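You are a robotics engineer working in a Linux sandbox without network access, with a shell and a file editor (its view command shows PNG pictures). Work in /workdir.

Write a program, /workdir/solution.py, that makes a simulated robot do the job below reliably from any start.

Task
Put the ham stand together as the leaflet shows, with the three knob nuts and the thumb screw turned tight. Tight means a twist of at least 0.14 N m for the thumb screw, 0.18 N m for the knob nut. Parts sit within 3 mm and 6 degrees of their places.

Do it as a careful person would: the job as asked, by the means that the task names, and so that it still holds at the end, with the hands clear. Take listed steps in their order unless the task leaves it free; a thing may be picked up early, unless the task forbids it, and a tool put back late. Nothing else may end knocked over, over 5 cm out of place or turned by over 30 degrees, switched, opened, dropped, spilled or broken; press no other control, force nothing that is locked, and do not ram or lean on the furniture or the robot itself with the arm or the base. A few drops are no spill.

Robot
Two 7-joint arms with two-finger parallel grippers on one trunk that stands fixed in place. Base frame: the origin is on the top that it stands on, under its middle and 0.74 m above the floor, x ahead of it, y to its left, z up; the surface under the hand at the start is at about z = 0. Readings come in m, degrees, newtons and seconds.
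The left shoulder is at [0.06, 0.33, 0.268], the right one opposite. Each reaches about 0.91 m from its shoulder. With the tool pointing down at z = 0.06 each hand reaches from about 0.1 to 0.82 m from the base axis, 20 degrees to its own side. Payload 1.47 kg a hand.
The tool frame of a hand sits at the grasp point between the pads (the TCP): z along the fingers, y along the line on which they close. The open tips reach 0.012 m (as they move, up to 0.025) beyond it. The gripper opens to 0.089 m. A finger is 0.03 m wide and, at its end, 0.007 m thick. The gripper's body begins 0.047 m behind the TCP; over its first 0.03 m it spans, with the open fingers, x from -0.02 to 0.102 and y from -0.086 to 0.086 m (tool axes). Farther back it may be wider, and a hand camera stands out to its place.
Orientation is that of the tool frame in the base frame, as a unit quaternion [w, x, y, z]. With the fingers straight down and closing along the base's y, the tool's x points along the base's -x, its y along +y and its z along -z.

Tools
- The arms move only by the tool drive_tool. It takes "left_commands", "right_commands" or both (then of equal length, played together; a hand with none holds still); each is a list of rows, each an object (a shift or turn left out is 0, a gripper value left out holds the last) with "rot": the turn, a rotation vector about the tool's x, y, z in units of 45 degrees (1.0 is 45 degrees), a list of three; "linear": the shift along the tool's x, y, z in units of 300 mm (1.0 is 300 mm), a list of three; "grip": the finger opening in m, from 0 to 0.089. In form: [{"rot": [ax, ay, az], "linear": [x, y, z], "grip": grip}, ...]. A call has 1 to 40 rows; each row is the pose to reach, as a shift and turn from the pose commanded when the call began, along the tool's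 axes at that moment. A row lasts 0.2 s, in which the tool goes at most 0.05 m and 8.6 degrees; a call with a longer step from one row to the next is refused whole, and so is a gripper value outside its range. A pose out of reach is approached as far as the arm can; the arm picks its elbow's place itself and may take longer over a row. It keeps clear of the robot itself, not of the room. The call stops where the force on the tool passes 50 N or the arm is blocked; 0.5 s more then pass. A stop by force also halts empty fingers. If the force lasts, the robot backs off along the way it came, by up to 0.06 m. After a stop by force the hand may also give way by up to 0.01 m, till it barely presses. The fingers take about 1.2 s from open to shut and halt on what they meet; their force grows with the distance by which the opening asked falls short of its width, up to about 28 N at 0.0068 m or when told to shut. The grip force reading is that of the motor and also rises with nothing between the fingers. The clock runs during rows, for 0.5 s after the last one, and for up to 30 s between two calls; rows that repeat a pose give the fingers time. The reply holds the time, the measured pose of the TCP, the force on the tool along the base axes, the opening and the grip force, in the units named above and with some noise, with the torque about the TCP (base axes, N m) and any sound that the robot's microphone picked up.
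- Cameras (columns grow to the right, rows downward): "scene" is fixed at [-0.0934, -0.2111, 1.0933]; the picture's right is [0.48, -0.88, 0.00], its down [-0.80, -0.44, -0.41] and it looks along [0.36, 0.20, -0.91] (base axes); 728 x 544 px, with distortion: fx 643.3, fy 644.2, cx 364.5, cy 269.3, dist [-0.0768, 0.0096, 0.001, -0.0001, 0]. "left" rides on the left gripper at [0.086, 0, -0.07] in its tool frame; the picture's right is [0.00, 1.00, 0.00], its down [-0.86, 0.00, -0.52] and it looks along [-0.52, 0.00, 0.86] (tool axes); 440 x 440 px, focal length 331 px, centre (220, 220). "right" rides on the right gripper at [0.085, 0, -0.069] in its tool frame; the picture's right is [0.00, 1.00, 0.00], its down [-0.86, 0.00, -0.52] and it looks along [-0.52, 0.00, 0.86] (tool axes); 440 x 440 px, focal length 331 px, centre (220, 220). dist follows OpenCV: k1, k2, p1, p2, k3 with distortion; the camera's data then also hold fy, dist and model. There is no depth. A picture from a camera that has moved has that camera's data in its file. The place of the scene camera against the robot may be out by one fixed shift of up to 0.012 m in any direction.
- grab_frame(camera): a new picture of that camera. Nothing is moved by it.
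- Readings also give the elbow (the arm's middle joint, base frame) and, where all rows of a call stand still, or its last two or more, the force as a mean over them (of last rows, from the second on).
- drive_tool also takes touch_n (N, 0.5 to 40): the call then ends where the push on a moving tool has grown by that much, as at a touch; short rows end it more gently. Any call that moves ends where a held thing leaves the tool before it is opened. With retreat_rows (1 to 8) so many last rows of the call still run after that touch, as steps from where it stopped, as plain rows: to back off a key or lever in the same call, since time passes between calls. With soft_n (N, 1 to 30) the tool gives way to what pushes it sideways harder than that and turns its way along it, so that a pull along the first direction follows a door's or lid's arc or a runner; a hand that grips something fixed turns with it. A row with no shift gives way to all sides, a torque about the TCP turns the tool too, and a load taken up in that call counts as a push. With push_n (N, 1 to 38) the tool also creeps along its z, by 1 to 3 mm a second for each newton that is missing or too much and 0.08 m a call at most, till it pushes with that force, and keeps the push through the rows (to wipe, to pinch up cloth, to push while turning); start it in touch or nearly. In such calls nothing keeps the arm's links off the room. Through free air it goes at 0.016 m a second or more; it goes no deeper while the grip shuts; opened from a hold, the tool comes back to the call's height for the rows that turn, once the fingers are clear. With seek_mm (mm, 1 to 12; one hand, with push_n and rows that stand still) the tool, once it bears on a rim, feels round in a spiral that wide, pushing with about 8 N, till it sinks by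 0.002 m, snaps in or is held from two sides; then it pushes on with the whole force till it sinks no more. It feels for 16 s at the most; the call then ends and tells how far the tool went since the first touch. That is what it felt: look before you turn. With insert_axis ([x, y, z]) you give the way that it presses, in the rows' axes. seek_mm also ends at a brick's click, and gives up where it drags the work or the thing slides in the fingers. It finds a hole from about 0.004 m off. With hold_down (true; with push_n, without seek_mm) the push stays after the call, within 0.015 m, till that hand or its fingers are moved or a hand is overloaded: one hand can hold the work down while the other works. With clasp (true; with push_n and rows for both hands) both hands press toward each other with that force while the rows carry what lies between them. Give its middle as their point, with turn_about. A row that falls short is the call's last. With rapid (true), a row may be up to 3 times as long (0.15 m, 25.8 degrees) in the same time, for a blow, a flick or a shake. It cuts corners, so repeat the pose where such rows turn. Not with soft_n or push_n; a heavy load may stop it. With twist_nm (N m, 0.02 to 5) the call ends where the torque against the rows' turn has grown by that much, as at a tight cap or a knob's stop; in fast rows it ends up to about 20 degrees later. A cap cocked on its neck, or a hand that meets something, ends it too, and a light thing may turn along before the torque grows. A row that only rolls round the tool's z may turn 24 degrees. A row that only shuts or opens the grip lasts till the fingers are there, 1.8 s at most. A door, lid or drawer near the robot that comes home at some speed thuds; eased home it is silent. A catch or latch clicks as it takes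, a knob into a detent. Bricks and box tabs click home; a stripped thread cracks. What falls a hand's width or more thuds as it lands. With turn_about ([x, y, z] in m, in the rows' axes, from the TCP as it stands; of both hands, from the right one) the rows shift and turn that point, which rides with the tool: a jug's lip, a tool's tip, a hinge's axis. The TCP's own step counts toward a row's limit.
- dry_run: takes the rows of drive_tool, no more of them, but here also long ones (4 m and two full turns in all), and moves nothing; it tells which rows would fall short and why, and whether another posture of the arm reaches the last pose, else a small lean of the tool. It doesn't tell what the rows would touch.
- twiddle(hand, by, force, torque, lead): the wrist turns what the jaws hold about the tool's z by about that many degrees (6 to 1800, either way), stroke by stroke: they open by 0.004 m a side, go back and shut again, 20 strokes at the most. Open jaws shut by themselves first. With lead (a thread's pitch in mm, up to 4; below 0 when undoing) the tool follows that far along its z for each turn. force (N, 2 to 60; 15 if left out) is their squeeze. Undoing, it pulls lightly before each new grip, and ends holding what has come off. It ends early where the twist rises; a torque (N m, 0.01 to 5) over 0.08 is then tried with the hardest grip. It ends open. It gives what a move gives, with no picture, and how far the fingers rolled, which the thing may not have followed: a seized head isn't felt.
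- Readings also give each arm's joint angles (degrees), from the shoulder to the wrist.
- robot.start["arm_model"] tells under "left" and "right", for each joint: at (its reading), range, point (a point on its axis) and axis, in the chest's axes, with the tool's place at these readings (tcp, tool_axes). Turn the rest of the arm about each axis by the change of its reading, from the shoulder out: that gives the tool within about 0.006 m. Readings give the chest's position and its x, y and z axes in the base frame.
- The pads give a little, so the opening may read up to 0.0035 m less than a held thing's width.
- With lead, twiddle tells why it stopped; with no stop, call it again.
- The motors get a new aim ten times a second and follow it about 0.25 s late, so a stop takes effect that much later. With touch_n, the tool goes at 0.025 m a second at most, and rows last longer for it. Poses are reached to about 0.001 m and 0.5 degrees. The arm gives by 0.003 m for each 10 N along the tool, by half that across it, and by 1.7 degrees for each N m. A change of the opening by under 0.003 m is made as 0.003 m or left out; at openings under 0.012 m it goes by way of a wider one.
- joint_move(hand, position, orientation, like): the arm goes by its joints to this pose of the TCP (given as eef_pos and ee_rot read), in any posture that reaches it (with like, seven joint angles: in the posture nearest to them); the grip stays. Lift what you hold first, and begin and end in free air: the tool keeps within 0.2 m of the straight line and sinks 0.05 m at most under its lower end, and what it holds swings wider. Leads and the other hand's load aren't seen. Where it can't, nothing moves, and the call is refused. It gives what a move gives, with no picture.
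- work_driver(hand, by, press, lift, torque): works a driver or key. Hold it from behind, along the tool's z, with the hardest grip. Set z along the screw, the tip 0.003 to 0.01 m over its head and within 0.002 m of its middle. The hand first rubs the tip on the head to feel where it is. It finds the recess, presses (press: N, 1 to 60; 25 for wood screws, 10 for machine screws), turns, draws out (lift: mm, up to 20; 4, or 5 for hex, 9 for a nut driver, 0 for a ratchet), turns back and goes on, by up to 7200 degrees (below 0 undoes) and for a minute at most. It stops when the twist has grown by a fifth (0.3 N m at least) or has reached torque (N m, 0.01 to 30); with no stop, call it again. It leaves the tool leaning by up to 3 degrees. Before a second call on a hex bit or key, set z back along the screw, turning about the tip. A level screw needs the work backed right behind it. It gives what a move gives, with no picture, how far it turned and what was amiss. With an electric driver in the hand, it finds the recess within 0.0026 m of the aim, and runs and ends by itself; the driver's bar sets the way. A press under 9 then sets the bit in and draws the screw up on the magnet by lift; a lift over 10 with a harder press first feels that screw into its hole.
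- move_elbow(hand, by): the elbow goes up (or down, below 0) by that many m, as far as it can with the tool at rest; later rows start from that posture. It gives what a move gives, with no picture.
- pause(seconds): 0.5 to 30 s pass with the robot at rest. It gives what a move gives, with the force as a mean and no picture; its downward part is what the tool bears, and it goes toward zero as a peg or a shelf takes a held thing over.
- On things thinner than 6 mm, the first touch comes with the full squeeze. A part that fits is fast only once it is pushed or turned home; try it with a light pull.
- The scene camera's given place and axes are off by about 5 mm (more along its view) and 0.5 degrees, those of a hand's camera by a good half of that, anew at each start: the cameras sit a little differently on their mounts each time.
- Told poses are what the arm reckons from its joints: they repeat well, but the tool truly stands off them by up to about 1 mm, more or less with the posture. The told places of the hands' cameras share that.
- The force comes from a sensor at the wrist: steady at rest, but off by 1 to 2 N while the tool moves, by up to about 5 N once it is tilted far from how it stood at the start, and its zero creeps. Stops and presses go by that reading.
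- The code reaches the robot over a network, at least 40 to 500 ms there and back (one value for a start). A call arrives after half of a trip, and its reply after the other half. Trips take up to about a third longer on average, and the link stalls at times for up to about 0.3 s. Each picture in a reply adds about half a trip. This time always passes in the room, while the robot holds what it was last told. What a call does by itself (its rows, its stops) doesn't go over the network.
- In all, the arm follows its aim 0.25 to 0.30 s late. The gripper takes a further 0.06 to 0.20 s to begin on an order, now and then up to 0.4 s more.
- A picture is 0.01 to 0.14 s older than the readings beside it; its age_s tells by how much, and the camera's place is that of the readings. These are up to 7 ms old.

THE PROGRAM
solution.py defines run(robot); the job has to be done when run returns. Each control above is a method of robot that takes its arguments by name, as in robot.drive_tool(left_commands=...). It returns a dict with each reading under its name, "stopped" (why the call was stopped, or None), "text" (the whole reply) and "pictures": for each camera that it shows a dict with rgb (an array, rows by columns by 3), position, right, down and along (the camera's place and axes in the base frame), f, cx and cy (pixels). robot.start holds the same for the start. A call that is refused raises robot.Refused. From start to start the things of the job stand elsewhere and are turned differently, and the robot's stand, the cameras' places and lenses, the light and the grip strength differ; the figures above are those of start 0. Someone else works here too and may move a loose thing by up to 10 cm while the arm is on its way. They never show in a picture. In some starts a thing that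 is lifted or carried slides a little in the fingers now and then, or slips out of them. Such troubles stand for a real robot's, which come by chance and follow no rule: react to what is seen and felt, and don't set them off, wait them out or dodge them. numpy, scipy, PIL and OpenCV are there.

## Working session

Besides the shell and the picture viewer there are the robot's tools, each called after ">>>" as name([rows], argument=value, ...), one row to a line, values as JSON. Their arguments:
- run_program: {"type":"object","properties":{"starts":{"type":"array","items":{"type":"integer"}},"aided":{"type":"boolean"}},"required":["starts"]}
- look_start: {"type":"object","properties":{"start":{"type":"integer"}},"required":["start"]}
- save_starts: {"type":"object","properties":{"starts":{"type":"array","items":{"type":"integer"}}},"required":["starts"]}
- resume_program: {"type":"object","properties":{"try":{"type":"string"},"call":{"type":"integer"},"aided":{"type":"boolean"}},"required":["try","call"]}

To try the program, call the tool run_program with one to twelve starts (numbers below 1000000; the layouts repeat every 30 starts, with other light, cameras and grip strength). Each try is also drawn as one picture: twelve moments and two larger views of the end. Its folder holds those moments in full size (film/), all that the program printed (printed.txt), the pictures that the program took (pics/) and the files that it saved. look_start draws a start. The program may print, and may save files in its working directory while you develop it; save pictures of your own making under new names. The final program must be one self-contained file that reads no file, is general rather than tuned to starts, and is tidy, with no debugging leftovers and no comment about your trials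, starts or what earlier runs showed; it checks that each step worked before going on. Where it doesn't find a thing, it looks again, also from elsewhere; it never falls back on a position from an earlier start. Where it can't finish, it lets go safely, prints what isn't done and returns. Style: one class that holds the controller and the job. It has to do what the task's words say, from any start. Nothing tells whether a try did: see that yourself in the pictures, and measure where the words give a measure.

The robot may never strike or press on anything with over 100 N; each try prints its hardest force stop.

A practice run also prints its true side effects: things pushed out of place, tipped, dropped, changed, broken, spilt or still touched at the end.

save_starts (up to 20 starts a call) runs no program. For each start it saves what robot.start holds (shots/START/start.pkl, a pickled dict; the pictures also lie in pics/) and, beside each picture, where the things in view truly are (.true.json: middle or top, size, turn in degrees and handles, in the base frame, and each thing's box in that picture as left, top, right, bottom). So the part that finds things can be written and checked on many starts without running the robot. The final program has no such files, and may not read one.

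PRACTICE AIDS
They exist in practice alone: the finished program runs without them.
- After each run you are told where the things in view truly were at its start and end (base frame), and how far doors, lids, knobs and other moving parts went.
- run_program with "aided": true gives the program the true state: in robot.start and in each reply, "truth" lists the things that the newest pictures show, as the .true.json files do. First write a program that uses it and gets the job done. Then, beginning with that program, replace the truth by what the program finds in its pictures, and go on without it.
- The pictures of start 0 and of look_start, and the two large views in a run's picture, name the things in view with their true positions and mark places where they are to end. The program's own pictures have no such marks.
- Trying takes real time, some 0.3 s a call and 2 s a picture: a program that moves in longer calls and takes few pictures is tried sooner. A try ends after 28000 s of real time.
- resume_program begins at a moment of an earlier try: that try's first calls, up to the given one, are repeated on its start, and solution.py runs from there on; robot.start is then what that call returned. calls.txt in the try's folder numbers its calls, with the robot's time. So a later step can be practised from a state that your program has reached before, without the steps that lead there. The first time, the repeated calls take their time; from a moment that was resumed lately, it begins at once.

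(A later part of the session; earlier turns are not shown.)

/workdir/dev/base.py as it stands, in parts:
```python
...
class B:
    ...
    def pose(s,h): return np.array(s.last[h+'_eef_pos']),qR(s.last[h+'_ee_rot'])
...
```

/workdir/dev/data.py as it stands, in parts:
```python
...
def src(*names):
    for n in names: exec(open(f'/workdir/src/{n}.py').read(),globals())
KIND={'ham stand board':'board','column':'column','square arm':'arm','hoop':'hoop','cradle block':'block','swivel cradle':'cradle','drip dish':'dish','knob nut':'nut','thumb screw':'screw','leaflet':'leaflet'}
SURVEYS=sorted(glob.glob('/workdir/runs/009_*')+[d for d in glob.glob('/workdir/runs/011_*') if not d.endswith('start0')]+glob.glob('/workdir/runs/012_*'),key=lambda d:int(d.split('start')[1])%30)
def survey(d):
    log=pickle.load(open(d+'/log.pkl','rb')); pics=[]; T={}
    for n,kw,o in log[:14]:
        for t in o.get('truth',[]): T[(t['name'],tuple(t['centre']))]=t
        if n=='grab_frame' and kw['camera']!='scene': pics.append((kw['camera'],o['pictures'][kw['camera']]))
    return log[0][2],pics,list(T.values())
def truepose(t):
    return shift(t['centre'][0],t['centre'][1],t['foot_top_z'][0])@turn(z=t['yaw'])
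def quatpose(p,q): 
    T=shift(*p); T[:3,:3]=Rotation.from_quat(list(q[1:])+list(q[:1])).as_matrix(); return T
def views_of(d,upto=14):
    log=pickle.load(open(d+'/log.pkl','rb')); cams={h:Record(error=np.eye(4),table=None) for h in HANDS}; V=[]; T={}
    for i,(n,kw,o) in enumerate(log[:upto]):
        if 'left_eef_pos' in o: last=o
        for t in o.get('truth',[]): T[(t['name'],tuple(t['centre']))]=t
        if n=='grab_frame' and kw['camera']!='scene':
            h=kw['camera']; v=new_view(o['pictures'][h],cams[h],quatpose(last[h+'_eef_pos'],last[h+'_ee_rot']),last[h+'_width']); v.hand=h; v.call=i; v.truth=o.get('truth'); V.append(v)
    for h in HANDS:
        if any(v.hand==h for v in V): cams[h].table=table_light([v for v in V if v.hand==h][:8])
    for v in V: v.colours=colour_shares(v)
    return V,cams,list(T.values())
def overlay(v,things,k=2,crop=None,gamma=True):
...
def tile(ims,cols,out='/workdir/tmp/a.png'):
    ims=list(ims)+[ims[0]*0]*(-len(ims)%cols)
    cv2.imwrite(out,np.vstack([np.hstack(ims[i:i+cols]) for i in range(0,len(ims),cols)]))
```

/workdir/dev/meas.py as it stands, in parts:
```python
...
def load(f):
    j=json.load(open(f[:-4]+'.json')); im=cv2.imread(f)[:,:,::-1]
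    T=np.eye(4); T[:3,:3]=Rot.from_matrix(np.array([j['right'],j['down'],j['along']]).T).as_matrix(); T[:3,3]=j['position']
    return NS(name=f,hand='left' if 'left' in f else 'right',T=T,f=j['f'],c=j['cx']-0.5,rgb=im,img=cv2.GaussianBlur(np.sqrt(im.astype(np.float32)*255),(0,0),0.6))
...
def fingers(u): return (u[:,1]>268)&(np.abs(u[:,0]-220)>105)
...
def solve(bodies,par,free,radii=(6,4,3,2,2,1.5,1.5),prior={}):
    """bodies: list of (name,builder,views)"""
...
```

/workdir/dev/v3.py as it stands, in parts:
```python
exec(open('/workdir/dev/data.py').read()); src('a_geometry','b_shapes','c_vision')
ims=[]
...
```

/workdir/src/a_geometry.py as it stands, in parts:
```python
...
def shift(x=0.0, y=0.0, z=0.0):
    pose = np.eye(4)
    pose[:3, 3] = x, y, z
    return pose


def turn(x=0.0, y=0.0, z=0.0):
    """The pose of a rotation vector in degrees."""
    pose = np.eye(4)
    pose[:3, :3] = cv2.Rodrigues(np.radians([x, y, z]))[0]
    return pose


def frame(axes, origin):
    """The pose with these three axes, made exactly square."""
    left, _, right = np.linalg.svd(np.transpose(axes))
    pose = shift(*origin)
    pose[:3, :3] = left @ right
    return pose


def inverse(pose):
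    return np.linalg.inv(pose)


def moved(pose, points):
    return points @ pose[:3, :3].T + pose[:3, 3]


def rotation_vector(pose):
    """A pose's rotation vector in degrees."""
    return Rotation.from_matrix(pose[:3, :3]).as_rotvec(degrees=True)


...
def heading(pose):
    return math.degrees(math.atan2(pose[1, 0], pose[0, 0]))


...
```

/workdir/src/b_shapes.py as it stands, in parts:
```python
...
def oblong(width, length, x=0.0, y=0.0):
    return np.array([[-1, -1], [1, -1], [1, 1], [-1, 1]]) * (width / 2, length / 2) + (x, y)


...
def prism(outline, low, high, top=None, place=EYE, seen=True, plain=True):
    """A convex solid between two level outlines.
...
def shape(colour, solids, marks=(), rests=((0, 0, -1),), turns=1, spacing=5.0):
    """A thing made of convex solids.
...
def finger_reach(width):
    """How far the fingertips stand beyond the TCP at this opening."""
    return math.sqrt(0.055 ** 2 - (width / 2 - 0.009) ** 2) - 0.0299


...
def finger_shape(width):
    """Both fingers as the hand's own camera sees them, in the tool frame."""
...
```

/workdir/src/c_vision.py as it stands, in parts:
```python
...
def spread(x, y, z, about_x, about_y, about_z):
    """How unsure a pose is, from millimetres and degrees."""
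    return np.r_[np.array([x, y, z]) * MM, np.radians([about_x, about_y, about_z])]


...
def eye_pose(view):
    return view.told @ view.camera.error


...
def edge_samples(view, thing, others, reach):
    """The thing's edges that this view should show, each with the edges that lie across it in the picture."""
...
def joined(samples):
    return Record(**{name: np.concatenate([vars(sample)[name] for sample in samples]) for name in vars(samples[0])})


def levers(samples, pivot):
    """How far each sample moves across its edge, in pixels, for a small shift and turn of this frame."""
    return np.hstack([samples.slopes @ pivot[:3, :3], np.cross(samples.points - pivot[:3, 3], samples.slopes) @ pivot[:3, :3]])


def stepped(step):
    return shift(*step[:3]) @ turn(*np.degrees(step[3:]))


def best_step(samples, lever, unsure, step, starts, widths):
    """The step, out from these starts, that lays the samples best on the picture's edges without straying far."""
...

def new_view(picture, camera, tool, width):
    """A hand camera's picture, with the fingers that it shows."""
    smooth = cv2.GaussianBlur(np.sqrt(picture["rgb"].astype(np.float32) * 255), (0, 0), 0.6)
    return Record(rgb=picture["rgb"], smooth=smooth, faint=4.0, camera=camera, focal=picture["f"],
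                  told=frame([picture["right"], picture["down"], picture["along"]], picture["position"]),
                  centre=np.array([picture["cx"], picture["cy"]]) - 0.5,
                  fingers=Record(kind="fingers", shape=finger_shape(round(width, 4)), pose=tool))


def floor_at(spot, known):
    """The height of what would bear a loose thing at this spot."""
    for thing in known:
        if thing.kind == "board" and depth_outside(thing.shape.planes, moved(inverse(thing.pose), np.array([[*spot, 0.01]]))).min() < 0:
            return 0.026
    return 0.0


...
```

View /workdir/tmp/a.png

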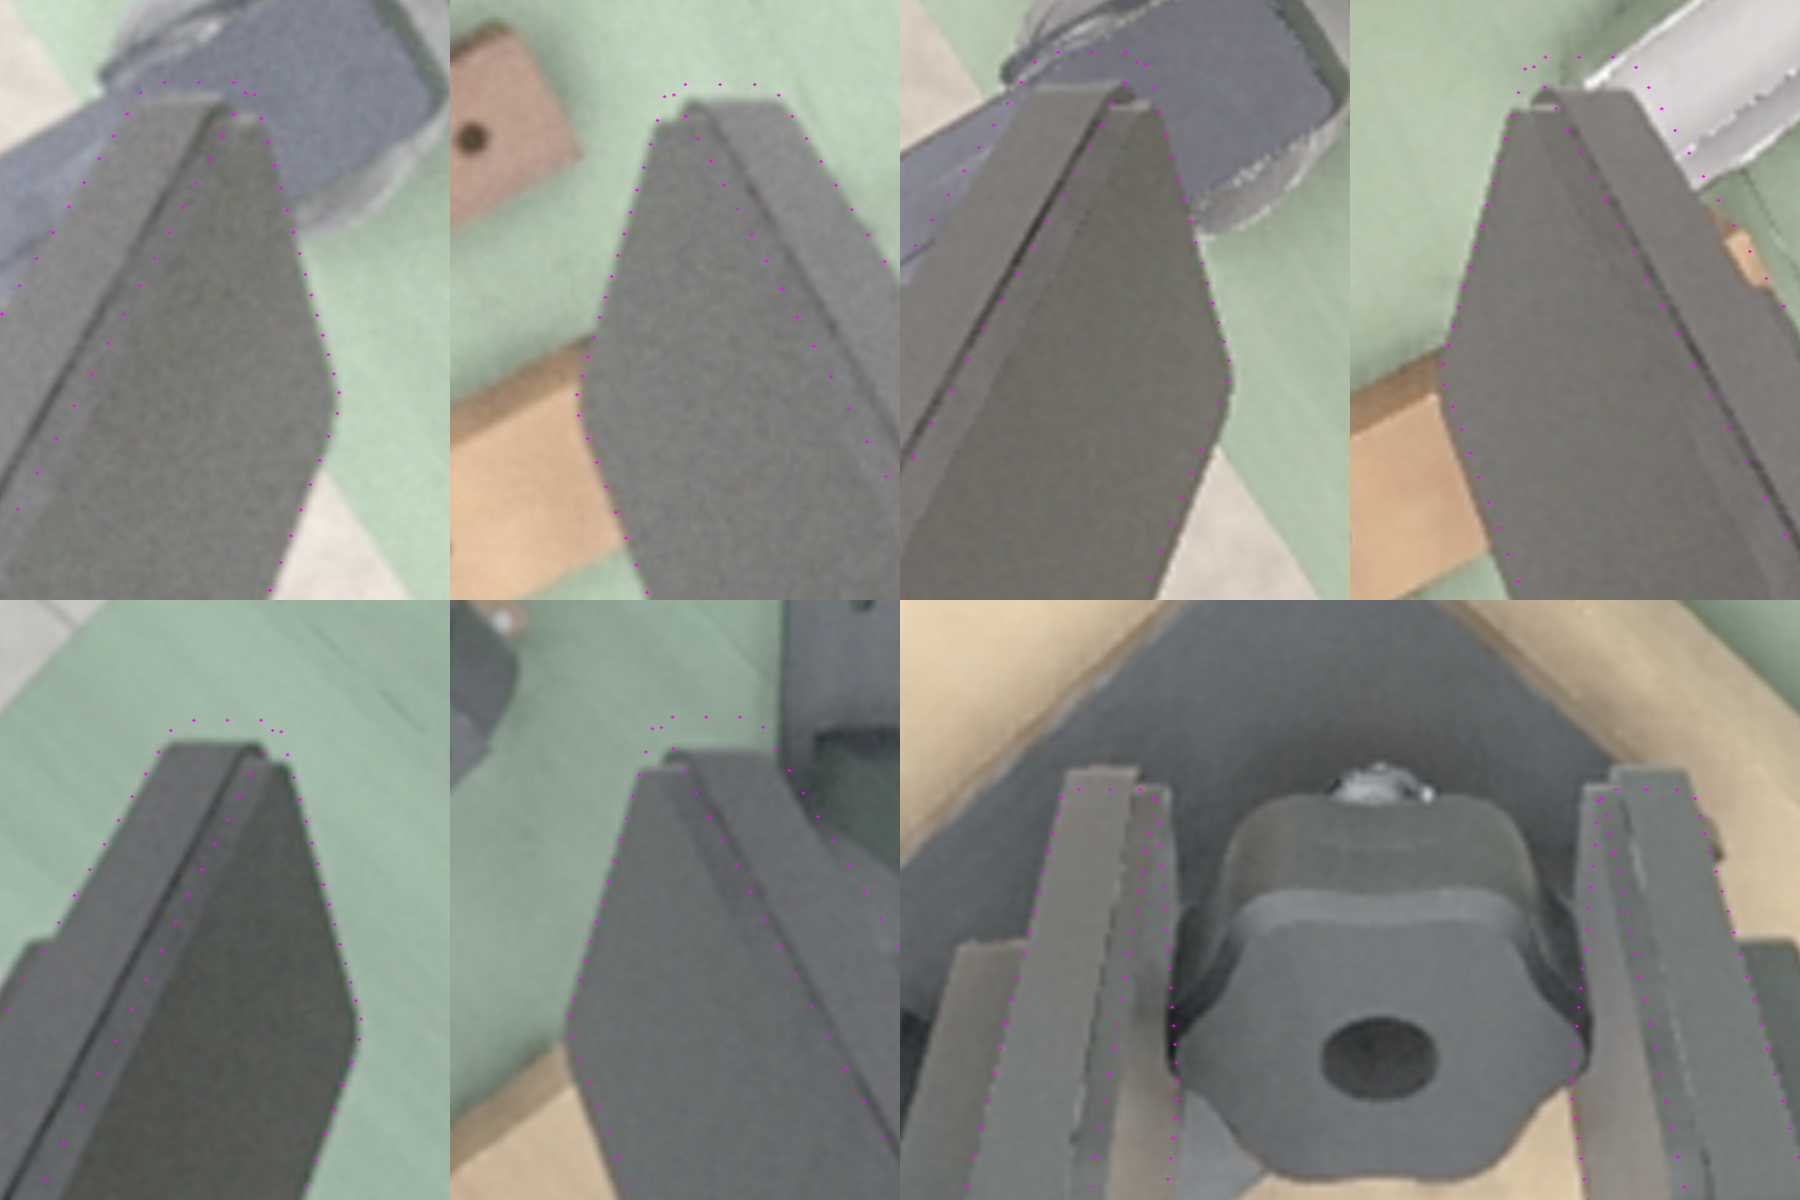

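```bash
cd /workdir; cat > dev/v4.py <<'E'
exec(open('/workdir/dev/data.py').read()); src('a_geometry','b_shapes','c_vision')
def calib(views,things,un):
    cameras = list({id(view.camera): view.camera for view in views}.values())
    unsure = np.concatenate([spread(3, 3, 3, 0.4, 0.4, 0.4)] * len(cameras) + [un] * len(things)); tot=np.zeros(len(unsure))
    for reach in (10, 6, 4, 3,3):
        parts, rows = [], []
        for view in views:
            for k, thing in enumerate(things):
                samples = edge_samples(view, thing, [other for other in [*things, view.fingers] if other is not thing], reach)
                if samples:
                    lever = np.zeros((len(samples.points), len(unsure) // 6, 6))
                    lever[:, [camera is view.camera for camera in cameras].index(True)] = -levers(samples, eye_pose(view))
                    lever[:, len(cameras) + k] = levers(samples, thing.pose)
                    parts.append(samples); rows.append(lever.reshape(len(lever), -1))
        new = best_step(joined(parts), np.vstack(rows), unsure, tot, tot[None], (reach / 2.5, reach / 4)); steps=(new-tot).reshape(-1, 6); tot=new
        for camera, step in zip(cameras, steps): camera.error = camera.error @ stepped(step)
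        for thing, step in zip(things, steps[len(cameras):]): thing.pose = thing.pose @ stepped(step)
out={}
for j,d in enumerate(SURVEYS):
    V,cams,T=views_of(d)
    things=[Record(kind=KIND[t['name']],shape=SHAPES[KIND[t['name']]],pose=truepose(t)) for t in T if not t['tilt'] and t['name']!='leaflet']
    calib(V,things,spread(.4,.4,.2,.05,.05,.4))
    for h in HANDS:
        out[j,h]=cams[h].error
E=np.array([np.r_[e[:3,3]*1000,rotation_vector(e)] for e in out.values()]); np.set_printoptions(precision=2,suppress=True)
print(E.mean(0),E.std(0),np.abs(E).max(0)); print(np.corrcoef(E.T))
pickle.dump(out,open('/workdir/tmp/cams.pkl','wb'))
E
time python3 dev/v4.py
```

```text
[-0.68 -0.35  0.26  0.01  0.01 -0.04] [1.73 1.74 3.1  0.14 0.19 0.2 ] [4.27 6.56 9.14 0.32 0.4  0.5 ]
[[ 1.   -0.02  0.23  0.03 -0.24  0.17]
 [-0.02  1.    0.06 -0.04  0.31  0.26]
 [ 0.23  0.06  1.   -0.11 -0.06  0.1 ]
 [ 0.03 -0.04 -0.11  1.    0.06 -0.05]
 [-0.24  0.31 -0.06  0.06  1.   -0.07]
 [ 0.17  0.26  0.1  -0.05 -0.07  1.  ]]
real	0m29.848s
user	0m48.730s
sys	0m0.773s
```

```bash
cd /workdir; cat > dev/v5.py <<'E'
exec(open('/workdir/dev/data.py').read()); src('a_geometry','b_shapes','c_vision')
np.set_printoptions(precision=2,suppress=True,linewidth=200)
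C=pickle.load(open('/workdir/tmp/cams.pkl','rb'))
def fshape(w,p):
    xp,yi,zp,xt,zf,xf,yo=p; i=w/2/MM; tip=finger_reach(w)/MM; n=np.array([1,0,-1.])/2**.5; M=[]
    for s in (1,-1):
        for a,b in (((-xp,i+yi,tip-33),(-xp,i+yi,tip-6)),((-10,i+yi,tip+zp),(9,i+yi,tip+zp)),((xt,i+2.8,tip+zf),(xt,i+5.6,tip+zf)),((xf,i+yo,tip-16),(xf,i+yo,tip-4))):
            M.append((np.array(a)*(1,s,1)*MM,np.array(b)*(1,s,1)*MM,n,n))
    return shape('black',[prism(oblong(1,1),-200,-199,seen=False)],M,spacing=1)
data=[]
for j,d in enumerate(SURVEYS):
    V,cams,T=views_of(d)
    for h in HANDS:
        cams[h].error=C[j,h]; vs=[v for v in V if v.hand==h]
        for v in vs: del v.colours
        data.append(vs)
p=np.array([14.,0,-1,14.3,-.7,15,6.5])
W=0.0889
for it in range(5):
    S=fshape(W,p); Sd=[fshape(W,p+np.eye(7)[k]*.01) for k in range(7)]; dP=np.array([(s.edges[:,:3]-S.edges[:,:3])/.01 for s in Sd])
    H=np.eye(7)*.3; g=np.zeros(7); offs=[]; sup=[]; rs=[]
    for vs in data:
        if it==0: vs[0].off=np.zeros(6)
        for reach,n in ((14,300),(4,1)):
            ss=[];L=[];Jp=[]
            for v in vs:
                t=Record(shape=S,pose=v.fingers.pose@stepped(vs[0].off)); s=edge_samples(v,t,[],reach); ss.append(s); L.append(levers(s,v.fingers.pose))
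                idx=np.linalg.norm(moved(t.pose,S.edges[:,:3])[None]-s.points[:,None],axis=2).argmin(1); Jp.append(np.einsum('nk,pnk->np',s.slopes@t.pose[:3,:3],dP[:,idx]))
            s=joined(ss); L=np.vstack(L); Jp=np.vstack(Jp); un=spread(1.5,1.5,1.5,.001,.001,.001); o=vs[0].off
            new=best_step(s,L,un,o,o+np.random.randn(n,6)*un*np.linspace(0,1,n)[:,None],(reach/3,1.5,1)); vs[0].off=new
        r=s.places-(L@(new-o))[:,None]; k=(s.strengths*np.exp(-.5*(r/2.5)**2)).argmax(1); r=r[np.arange(len(r)),k]; w=s.strengths[np.arange(len(r)),k]*np.exp(-.5*(r/2)**2)*0.05
        A=np.c_[Jp,L[:,:3]*MM]; N=A.T@(A*w[:,None]); b=A.T@(w*r); N[7:,7:]+=np.eye(3); b[7:]-=new[:3]/MM
        Ki=np.linalg.inv(N[7:,7:]); H+=N[:7,:7]-N[:7,7:]@Ki@N[7:,:7]; g+=b[:7]-N[:7,7:]@Ki@b[7:]
        offs.append(new[:3]/MM); rs.append(np.median(np.abs(r)))
    p=p+np.linalg.solve(H,g); offs=np.array(offs); print(p,offs.mean(0),offs.std(0),np.mean(rs))
print(offs[0::2].mean(0),offs[1::2].mean(0),np.abs(offs).max(0))
E
time python3 dev/v5.py
```

```text
[20.66  2.97  4.12 12.98  1.03 11.27  9.87] [ 0.28 -0.1  -0.19] [0.93 0.71 0.55] 0.7479216048967542
[26.53  5.53  8.66 11.58  2.68  7.74 12.86] [ 0.15 -0.05 -0.07] [0.93 0.76 0.53] 0.7111994800919569
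[30.39  7.18 11.55 10.32  3.97  5.27 14.92] [ 0.08 -0.02 -0.11] [1.   0.78 0.53] 0.7140136801483775
[33.24  8.41 13.74  9.55  4.73  3.42 16.42] [ 0.06 -0.   -0.03] [1.03 0.82 0.59] 0.7024037855599565
[35.24  9.28 15.19  9.1   4.98  1.84 17.7 ] [ 0.07 -0.   -0.16] [1.01 0.82 0.63] 0.7046624542526769
[-0.38  0.17 -0.18] [ 0.53 -0.17 -0.15] [2.52 2.41 1.89]
real	0m17.896s
user	0m29.393s
sys	0m1.077s
```

```bash
cd /workdir; sed -i 's/H=np.eye(7)\*.3;/H=np.diag([1e6,.3,.3,1e6,.3,1e6,.3]);/; s/range(5):/range(4):/' dev/v5.py; cat >> dev/v5.py <<'E'
ims=[]
for i in (4,17,20,33):
    v=data[i][1]; t=Record(shape=fshape(W,p),pose=v.fingers.pose@stepped(data[i][0].off)); v.fingers=Record(shape=t.shape,pose=shift(z=5))
    im=overlay(v,[t],5); ims+=[im[1300:1900,150:600],im[1300:1900,1600:2050]]
tile([cv2.resize(i,None,fx=.7,fy=.7,interpolation=cv2.INTER_AREA) for i in ims],4)
E
python3 dev/v5.py
```

```text
[14.    0.05 -1.13 14.3  -0.34 15.    7.23] [ 0.28 -0.1  -0.19] [0.92 0.71 0.55] 0.752206882080174
[14.    0.01 -1.24 14.3  -0.24 15.    7.62] [ 0.03 -0.09 -0.06] [0.89 0.76 0.57] 0.6918610795748882
[14.   -0.05 -1.33 14.3  -0.26 15.    7.76] [-0.14 -0.09  0.  ] [0.87 0.76 0.58] 0.6322899748217291
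[14.   -0.08 -1.37 14.3  -0.28 15.    7.79] [-0.17 -0.09  0.02] [0.84 0.76 0.59] 0.5887080350554298
[-0.57 -0.01 -0.26] [ 0.23 -0.16  0.31] [2.03 2.48 1.82]
```

View /workdir/tmp/a.png

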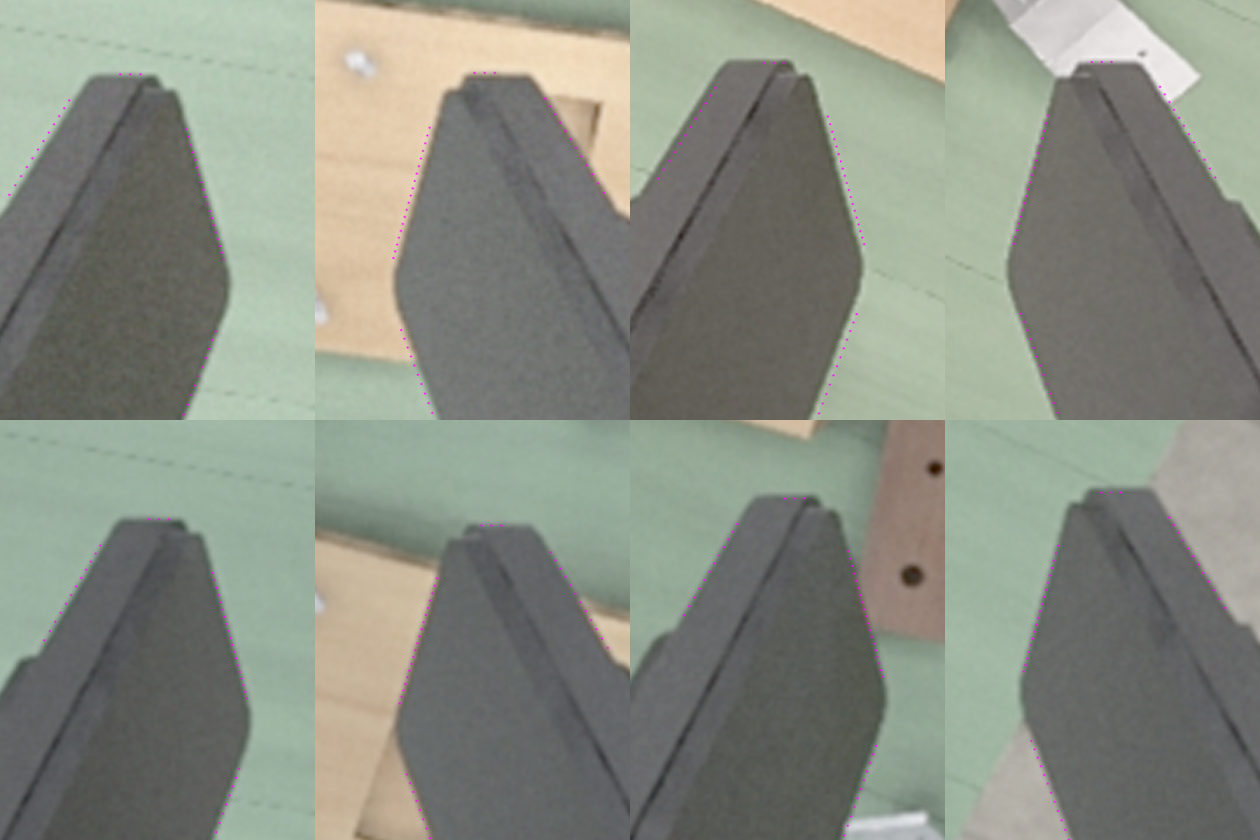

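```bash
cd /workdir; cat > dev/v6.py <<'E'
exec(open('/workdir/dev/data.py').read()); src('a_geometry','b_shapes','c_vision')
np.set_printoptions(precision=2,suppress=True,linewidth=200)
for d in SURVEYS[2:5]:
    V,cams,T=views_of(d); st=survey(d)[0]
    for h in HANDS:
        p=st['pictures'][h]; M=inverse(quatpose(st[h+'_eef_pos'],st[h+'_ee_rot']))@frame([p['right'],p['down'],p['along']],p['position'])
        print(h,M[:3,3]*1000,rotation_vector(M),st[h+'_eef_pos'],st[h+'_ee_rot'],p['position'],p['right'],p.get('age_s'))
        for v in V:
            if v.hand==h:
                D=inverse(v.fingers.pose)@v.told@inverse(M); print('    ',D[:3,3]*1000,rotation_vector(D))
E
python3 dev/v6.py
```

```text
left [ 86.8    0.46 -69.7 ] [-24.43 -24.4   87.56] [0.3555, 0.1645, 0.3435] [0.0, 0.0, 1.0, -0.001] [0.27 0.17 0.41] [-0.  1. -0.] 0.033
     [-0.41 -1.01 -0.1 ] [-0.01  0.11  0.05]
     [-1.01 -0.46 -0.32] [-0.    0.07 -0.07]
     [-1.09 -0.94 -0.14] [-0.01 -0.02 -0.08]
     [-1.2   0.05 -0.23] [-0.02 -0.   -0.02]
right [ 85.9   -0.81 -70.  ] [-24.46 -24.37  87.55] [0.4331, -0.1638, 0.2739] [0.0, 0.001, 1.0, -0.001] [ 0.35 -0.16  0.34] [ 0.  1. -0.] 0.036
     [ 0.24  1.32 -0.16] [ 0.12 -0.02 -0.01]
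     [ 0.61  0.42 -0.01] [ 0.11  0.03 -0.05]
     [0.66 1.4  0.18] [-0.01 -0.04  0.05]
     [1.1  0.4  0.27] [0.05 0.07 0.05]
left [ 86.56  -0.64 -69.87] [-24.45 -24.36  87.6 ] [0.3852, 0.0717, 0.3308] [0.001, 0.0, 1.0, -0.001] [0.3  0.07 0.4 ] [ 0.  1. -0.] 0.032
     [-0.82  0.59 -0.39] [ 0.04  0.06 -0.06]
     [-0.84  0.78 -0.14] [-0.01  0.11  0.04]
     [ 0.12  1.63 -0.04] [ 0.09 -0.01  0.02]
     [0.23 0.77 0.08] [0.04 0.02 0.06]
right [ 85.64   0.16 -70.03] [-24.54 -24.43  87.62] [0.4163, -0.3342, 0.2971] [-0.001, 0.0, 1.0, -0.001] [ 0.33 -0.33  0.37] [ 0.  1. -0.] 0.044
     [1.57 0.29 0.43] [0.1  0.17 0.12]
     [ 1.54 -0.68  0.16] [ 0.07  0.21 -0.1 ]
     [ 1.64 -1.12  0.48] [ 0.12  0.03 -0.07]
     [ 1.   -1.51 -0.01] [ 0.08  0.09 -0.04]
left [ 86.5  -0.2 -69.5] [-24.31 -24.5   87.53] [0.3556, 0.1641, 0.3262] [0.0, 0.0, 1.0, 0.0] [0.27 0.16 0.4 ] [-0.  1. -0.] 0.118
     [-0.68  0.1  -0.81] [-0.11 -0.13  0.  ]
     [-1.17  0.57 -0.66] [-0.21 -0.09 -0.05]
     [-0.47  0.94 -0.46] [-0.14  0.   -0.14]
     [-0.13  1.32 -0.14] [-0.2   0.02 -0.01]
right [ 85.5  -0.4 -70.1] [-24.28 -24.44  87.56] [0.3741, -0.1156, 0.3431] [0.0, 0.0, 1.0, 0.0] [ 0.29 -0.12  0.41] [ 0.  1. -0.] 0.102
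     [0.67 1.26 0.08] [-0.15 -0.23 -0.06]
     [1.18 0.94 0.13] [-0.18 -0.17  0.03]
     [1.39 0.71 0.55] [-0.27 -0.1  -0.04]
     [1.09 0.23 0.05] [-0.15 -0.03 -0.08]
```

```bash
cd /workdir; cat > dev/v6.py <<'E'
exec(open('/workdir/dev/data.py').read()); src('a_geometry','b_shapes','c_vision')
np.set_printoptions(precision=2,suppress=True,linewidth=200)
log=pickle.load(open('/workdir/runs/004_start9/log.pkl','rb'))
k=0
for i,(n,kw,o) in enumerate(log):
    if 'left_eef_pos' in o: last=o
    if n=='grab_frame' and kw['camera']=='left':
        h=kw['camera']; p=o['pictures'][h]; T=quatpose(last[h+'_eef_pos'],last[h+'_ee_rot']); C=frame([p['right'],p['down'],p['along']],p['position']); M=inverse(T)@C
        k+=1
        if k<3: print([list(p[x]) for x in('position','right','down','along')],o['text'][:300],list(o))
        print(i,M[:3,3]*1000,rotation_vector(M),'base',T[:3,:3]@(M[:3,3]*1000-(86,0,-70)),T[:3,3],'%.0f'%heading(T))
E
python3 dev/v6.py
```

```text
[[np.float64(0.3559), np.float64(0.4838), np.float64(0.2495)], [np.float64(0.3405), np.float64(0.9402), np.float64(0.0039)], [np.float64(0.8087), np.float64(-0.2949), np.float64(0.5089)], [np.float64(0.4797), np.float64(-0.1701), np.float64(-0.8608)]] taken ['stopped', 'text', 'taken', 'truth', 'pictures']
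7 [ 85.99   0.67 -69.67] [-24.45 -24.47  87.54] base [ 0.23  0.63 -0.33] [0.44 0.45 0.18] 160
[[np.float64(0.4115), np.float64(0.5502), np.float64(0.2481)], [np.float64(0.8652), np.float64(0.5015), np.float64(-0.0023)], [np.float64(0.4304), np.float64(-0.74), np.float64(0.5168)], [np.float64(0.2576), np.float64(-0.448), np.float64(-0.8561)]] taken ['stopped', 'text', 'taken', 'truth', 'pictures']
10 [ 86.1    0.91 -69.74] [-24.44 -24.4   87.58] base [ 0.74  0.54 -0.26] [0.45 0.48 0.18] 120
13 [ 86.86   0.63 -69.67] [-24.4  -24.32  87.45] base [ 0.77  0.73 -0.33] [0.48 0.48 0.18] 80
16 [ 87.11   0.06 -69.66] [-24.37 -24.38  87.5 ] base [ 0.99  0.51 -0.33] [0.5  0.46 0.18] 30
22 [ 86.61   0.54 -69.54] [-24.38 -24.39  87.52] base [ 0.67  0.65 -0.08] [0.46 0.4  0.16] 80
25 [ 86.21   0.89 -70.15] [-24.4  -24.33  87.64] base [0.62 0.66 0.23] [0.5  0.41 0.16] 130
31 [ 86.45   0.64 -69.66] [-24.45 -24.24  87.59] base [ 0.35  0.58 -0.52] [0.41 0.52 0.14] 129
34 [ 85.36  -0.19 -69.74] [-24.39 -24.42  87.59] base [0.65 0.28 0.08] [0.4  0.38 0.14] -141
40 [ 86.6    0.56 -69.61] [-24.46 -24.34  87.46] base [ 0.56  0.6  -0.38] [0.3  0.57 0.21] 90
43 [ 85.95   0.46 -69.96] [-24.48 -24.3   87.63] base [ 0.36  0.29 -0.04] [0.27 0.56 0.21] 135
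46 [ 86.93   0.01 -69.98] [-24.3  -24.34  87.46] base [ 0.67  0.65 -0.02] [0.33 0.56 0.21] 45
49 [ 86.88  -0.18 -70.15] [-24.39 -24.45  87.5 ] base [0.88 0.18 0.16] [0.34 0.53 0.21] 0
55 [ 86.3    0.65 -69.45] [-24.3  -24.36  87.49] base [ 0.64  0.55 -0.31] [0.3  0.49 0.19] 90
61 [ 86.5    0.31 -70.41] [-24.35 -24.26  87.52] base [0.31 0.64 0.06] [0.3  0.64 0.16] 90
64 [ 86.62   0.19 -70.42] [-24.36 -24.19  87.53] base [0.63 0.45 0.  ] [0.37 0.61 0.16] 50
71 [ 86.7    0.8  -69.83] [-24.4  -24.41  87.59] base [ 0.8   0.7  -0.16] [0.28 0.3  0.31] 90
74 [ 86.02   0.55 -69.73] [-24.46 -24.29  87.54] base [ 0.37  0.4  -0.27] [0.19 0.26 0.31] 135
77 [ 87.04  -0.13 -69.78] [-24.42 -24.32  87.47] base [ 0.65  0.83 -0.21] [0.37 0.26 0.31] 45
80 [ 87.12  -0.53 -69.48] [-24.47 -24.46  87.56] base [ 1.12  0.54 -0.51] [0.41 0.17 0.31] 0
86 [ 87.04  -0.44 -70.03] [-24.35 -24.4   87.56] base [1.04 0.44 0.03] [0.32 0.27 0.16] -0
89 [ 86.4    0.72 -70.08] [-24.25 -24.35  87.52] base [0.72 0.4  0.08] [0.28 0.31 0.16] 90
95 [ 86.64  -0.73 -69.63] [-24.37 -24.37  87.47] base [ 0.64  0.72 -0.37] [0.31 0.12 0.14] -0
98 [ 86.2    0.74 -70.01] [-24.46 -24.36  87.58] base [0.74 0.2  0.02] [0.28 0.15 0.14] 90
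101 [ 85.63   0.7  -70.18] [-24.33 -24.39  87.53] base [0.67 0.42 0.18] [0.26 0.13 0.14] 150
107 [ 86.72  -0.38 -70.02] [-24.45 -24.35  87.52] base [ 0.61  0.38 -0.39] [0.35 0.12 0.1 ] 0
113 [ 85.78   0.45 -70.06] [-24.48 -24.4   87.55] base [0.41 0.28 0.06] [0.45 0.06 0.07] 150
116 [ 86.3    0.9  -69.64] [-24.37 -24.39  87.54] base [ 0.9   0.3  -0.36] [0.44 0.05 0.07] 90
122 [ 86.71   0.53 -69.65] [-24.33 -24.33  87.6 ] base [0.53 0.79 0.07] [0.44 0.02 0.07] 90
128 [ 86.81   0.62 -69.85] [-24.39 -24.21  87.63] base [ 0.62  0.64 -0.52] [0.44 0.1  0.08] 90
```

```bash
cd /workdir; python3 - <<'E'
s=open('src/c_vision.py').read()
i=s.index('def new_view'); j=s.index('def floor_at')
s=s[:i]+'''def picture_pose(picture):
    return frame([picture["right"], picture["down"], picture["along"]], picture["position"])


def new_view(picture, camera, position, width):
    """A hand camera's picture, taken with the TCP at this position, and the fingers that it shows."""
    tool = picture_pose(picture) @ inverse(camera.mount)
    tool[:3, 3] = position
    smooth = cv2.GaussianBlur(np.sqrt(picture["rgb"].astype(np.float32) * 255), (0, 0), 0.6)
    return Record(rgb=picture["rgb"], smooth=smooth, faint=4.0, camera=camera, told=tool @ camera.mount,
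                  focal=picture["f"], centre=np.array([picture["cx"], picture["cy"]]) - 0.5,
                  fingers=Record(kind="fingers", shape=finger_shape(width), pose=tool))


'''+s[j:]
open('src/c_vision.py','w').write(s)
s=open('dev/data.py').read()
s=s.replace("cams={h:Record(error=np.eye(4),table=None) for h in HANDS}","st=log[0][2]; cams={h:Record(error=np.eye(4),table=None,mount=inverse(quatpose(st[h+'_eef_pos'],st[h+'_ee_rot']))@picture_pose(st['pictures'][h]) if h in st['pictures'] else None) for h in HANDS}\n    for c in cams.values():\n        if c.mount is None: c.mount=shift(.086,0,-.07)@turn(-24.39,-24.37,87.55)\n    pass")
s=s.replace("quatpose(last[h+'_eef_pos'],last[h+'_ee_rot']),last[h+'_width'])","last[h+'_eef_pos'],last[h+'_width'])")
open('dev/data.py','w').write(s)
E
python3 dev/v4.py; sed -i 's/p=np.array(\[14.,0,-1,14.3,-.7,15,6.5\])/p=np.array([14.,-.1,-1.4,14.3,-.3,15,7.8])/' dev/v5.py; python3 dev/v5.py
```

```text
[-0.6  -0.21  0.11  0.02  0.01 -0.02] [1.74 1.94 3.08 0.14 0.21 0.19] [4.24 5.7  9.11 0.35 0.42 0.46]
[[ 1.   -0.05  0.3   0.12 -0.29  0.11]
 [-0.05  1.    0.03  0.05  0.37  0.17]
 [ 0.3   0.03  1.   -0.11 -0.08  0.15]
 [ 0.12  0.05 -0.11  1.    0.04 -0.15]
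 [-0.29  0.37 -0.08  0.04  1.   -0.05]
 [ 0.11  0.17  0.15 -0.15 -0.05  1.  ]]
[14.   -0.18 -1.74 14.3  -0.7  15.    7.65] [-0.17  0.04 -0.2 ] [0.73 0.74 0.58] 0.18147633975534772
[14.   -0.18 -1.75 14.3  -0.71 15.    7.65] [ 0.01  0.03 -0.01] [0.73 0.74 0.58] 0.17888430566204286
[14.   -0.18 -1.75 14.3  -0.71 15.    7.65] [ 0.02  0.03 -0.  ] [0.73 0.74 0.58] 0.17910455912579812
[14.   -0.18 -1.75 14.3  -0.71 15.    7.65] [ 0.02  0.03 -0.  ] [0.73 0.74 0.58] 0.1782187117064311
[-0.37  0.08 -0.18] [ 0.41 -0.01  0.18] [2.   3.06 1.72]
```

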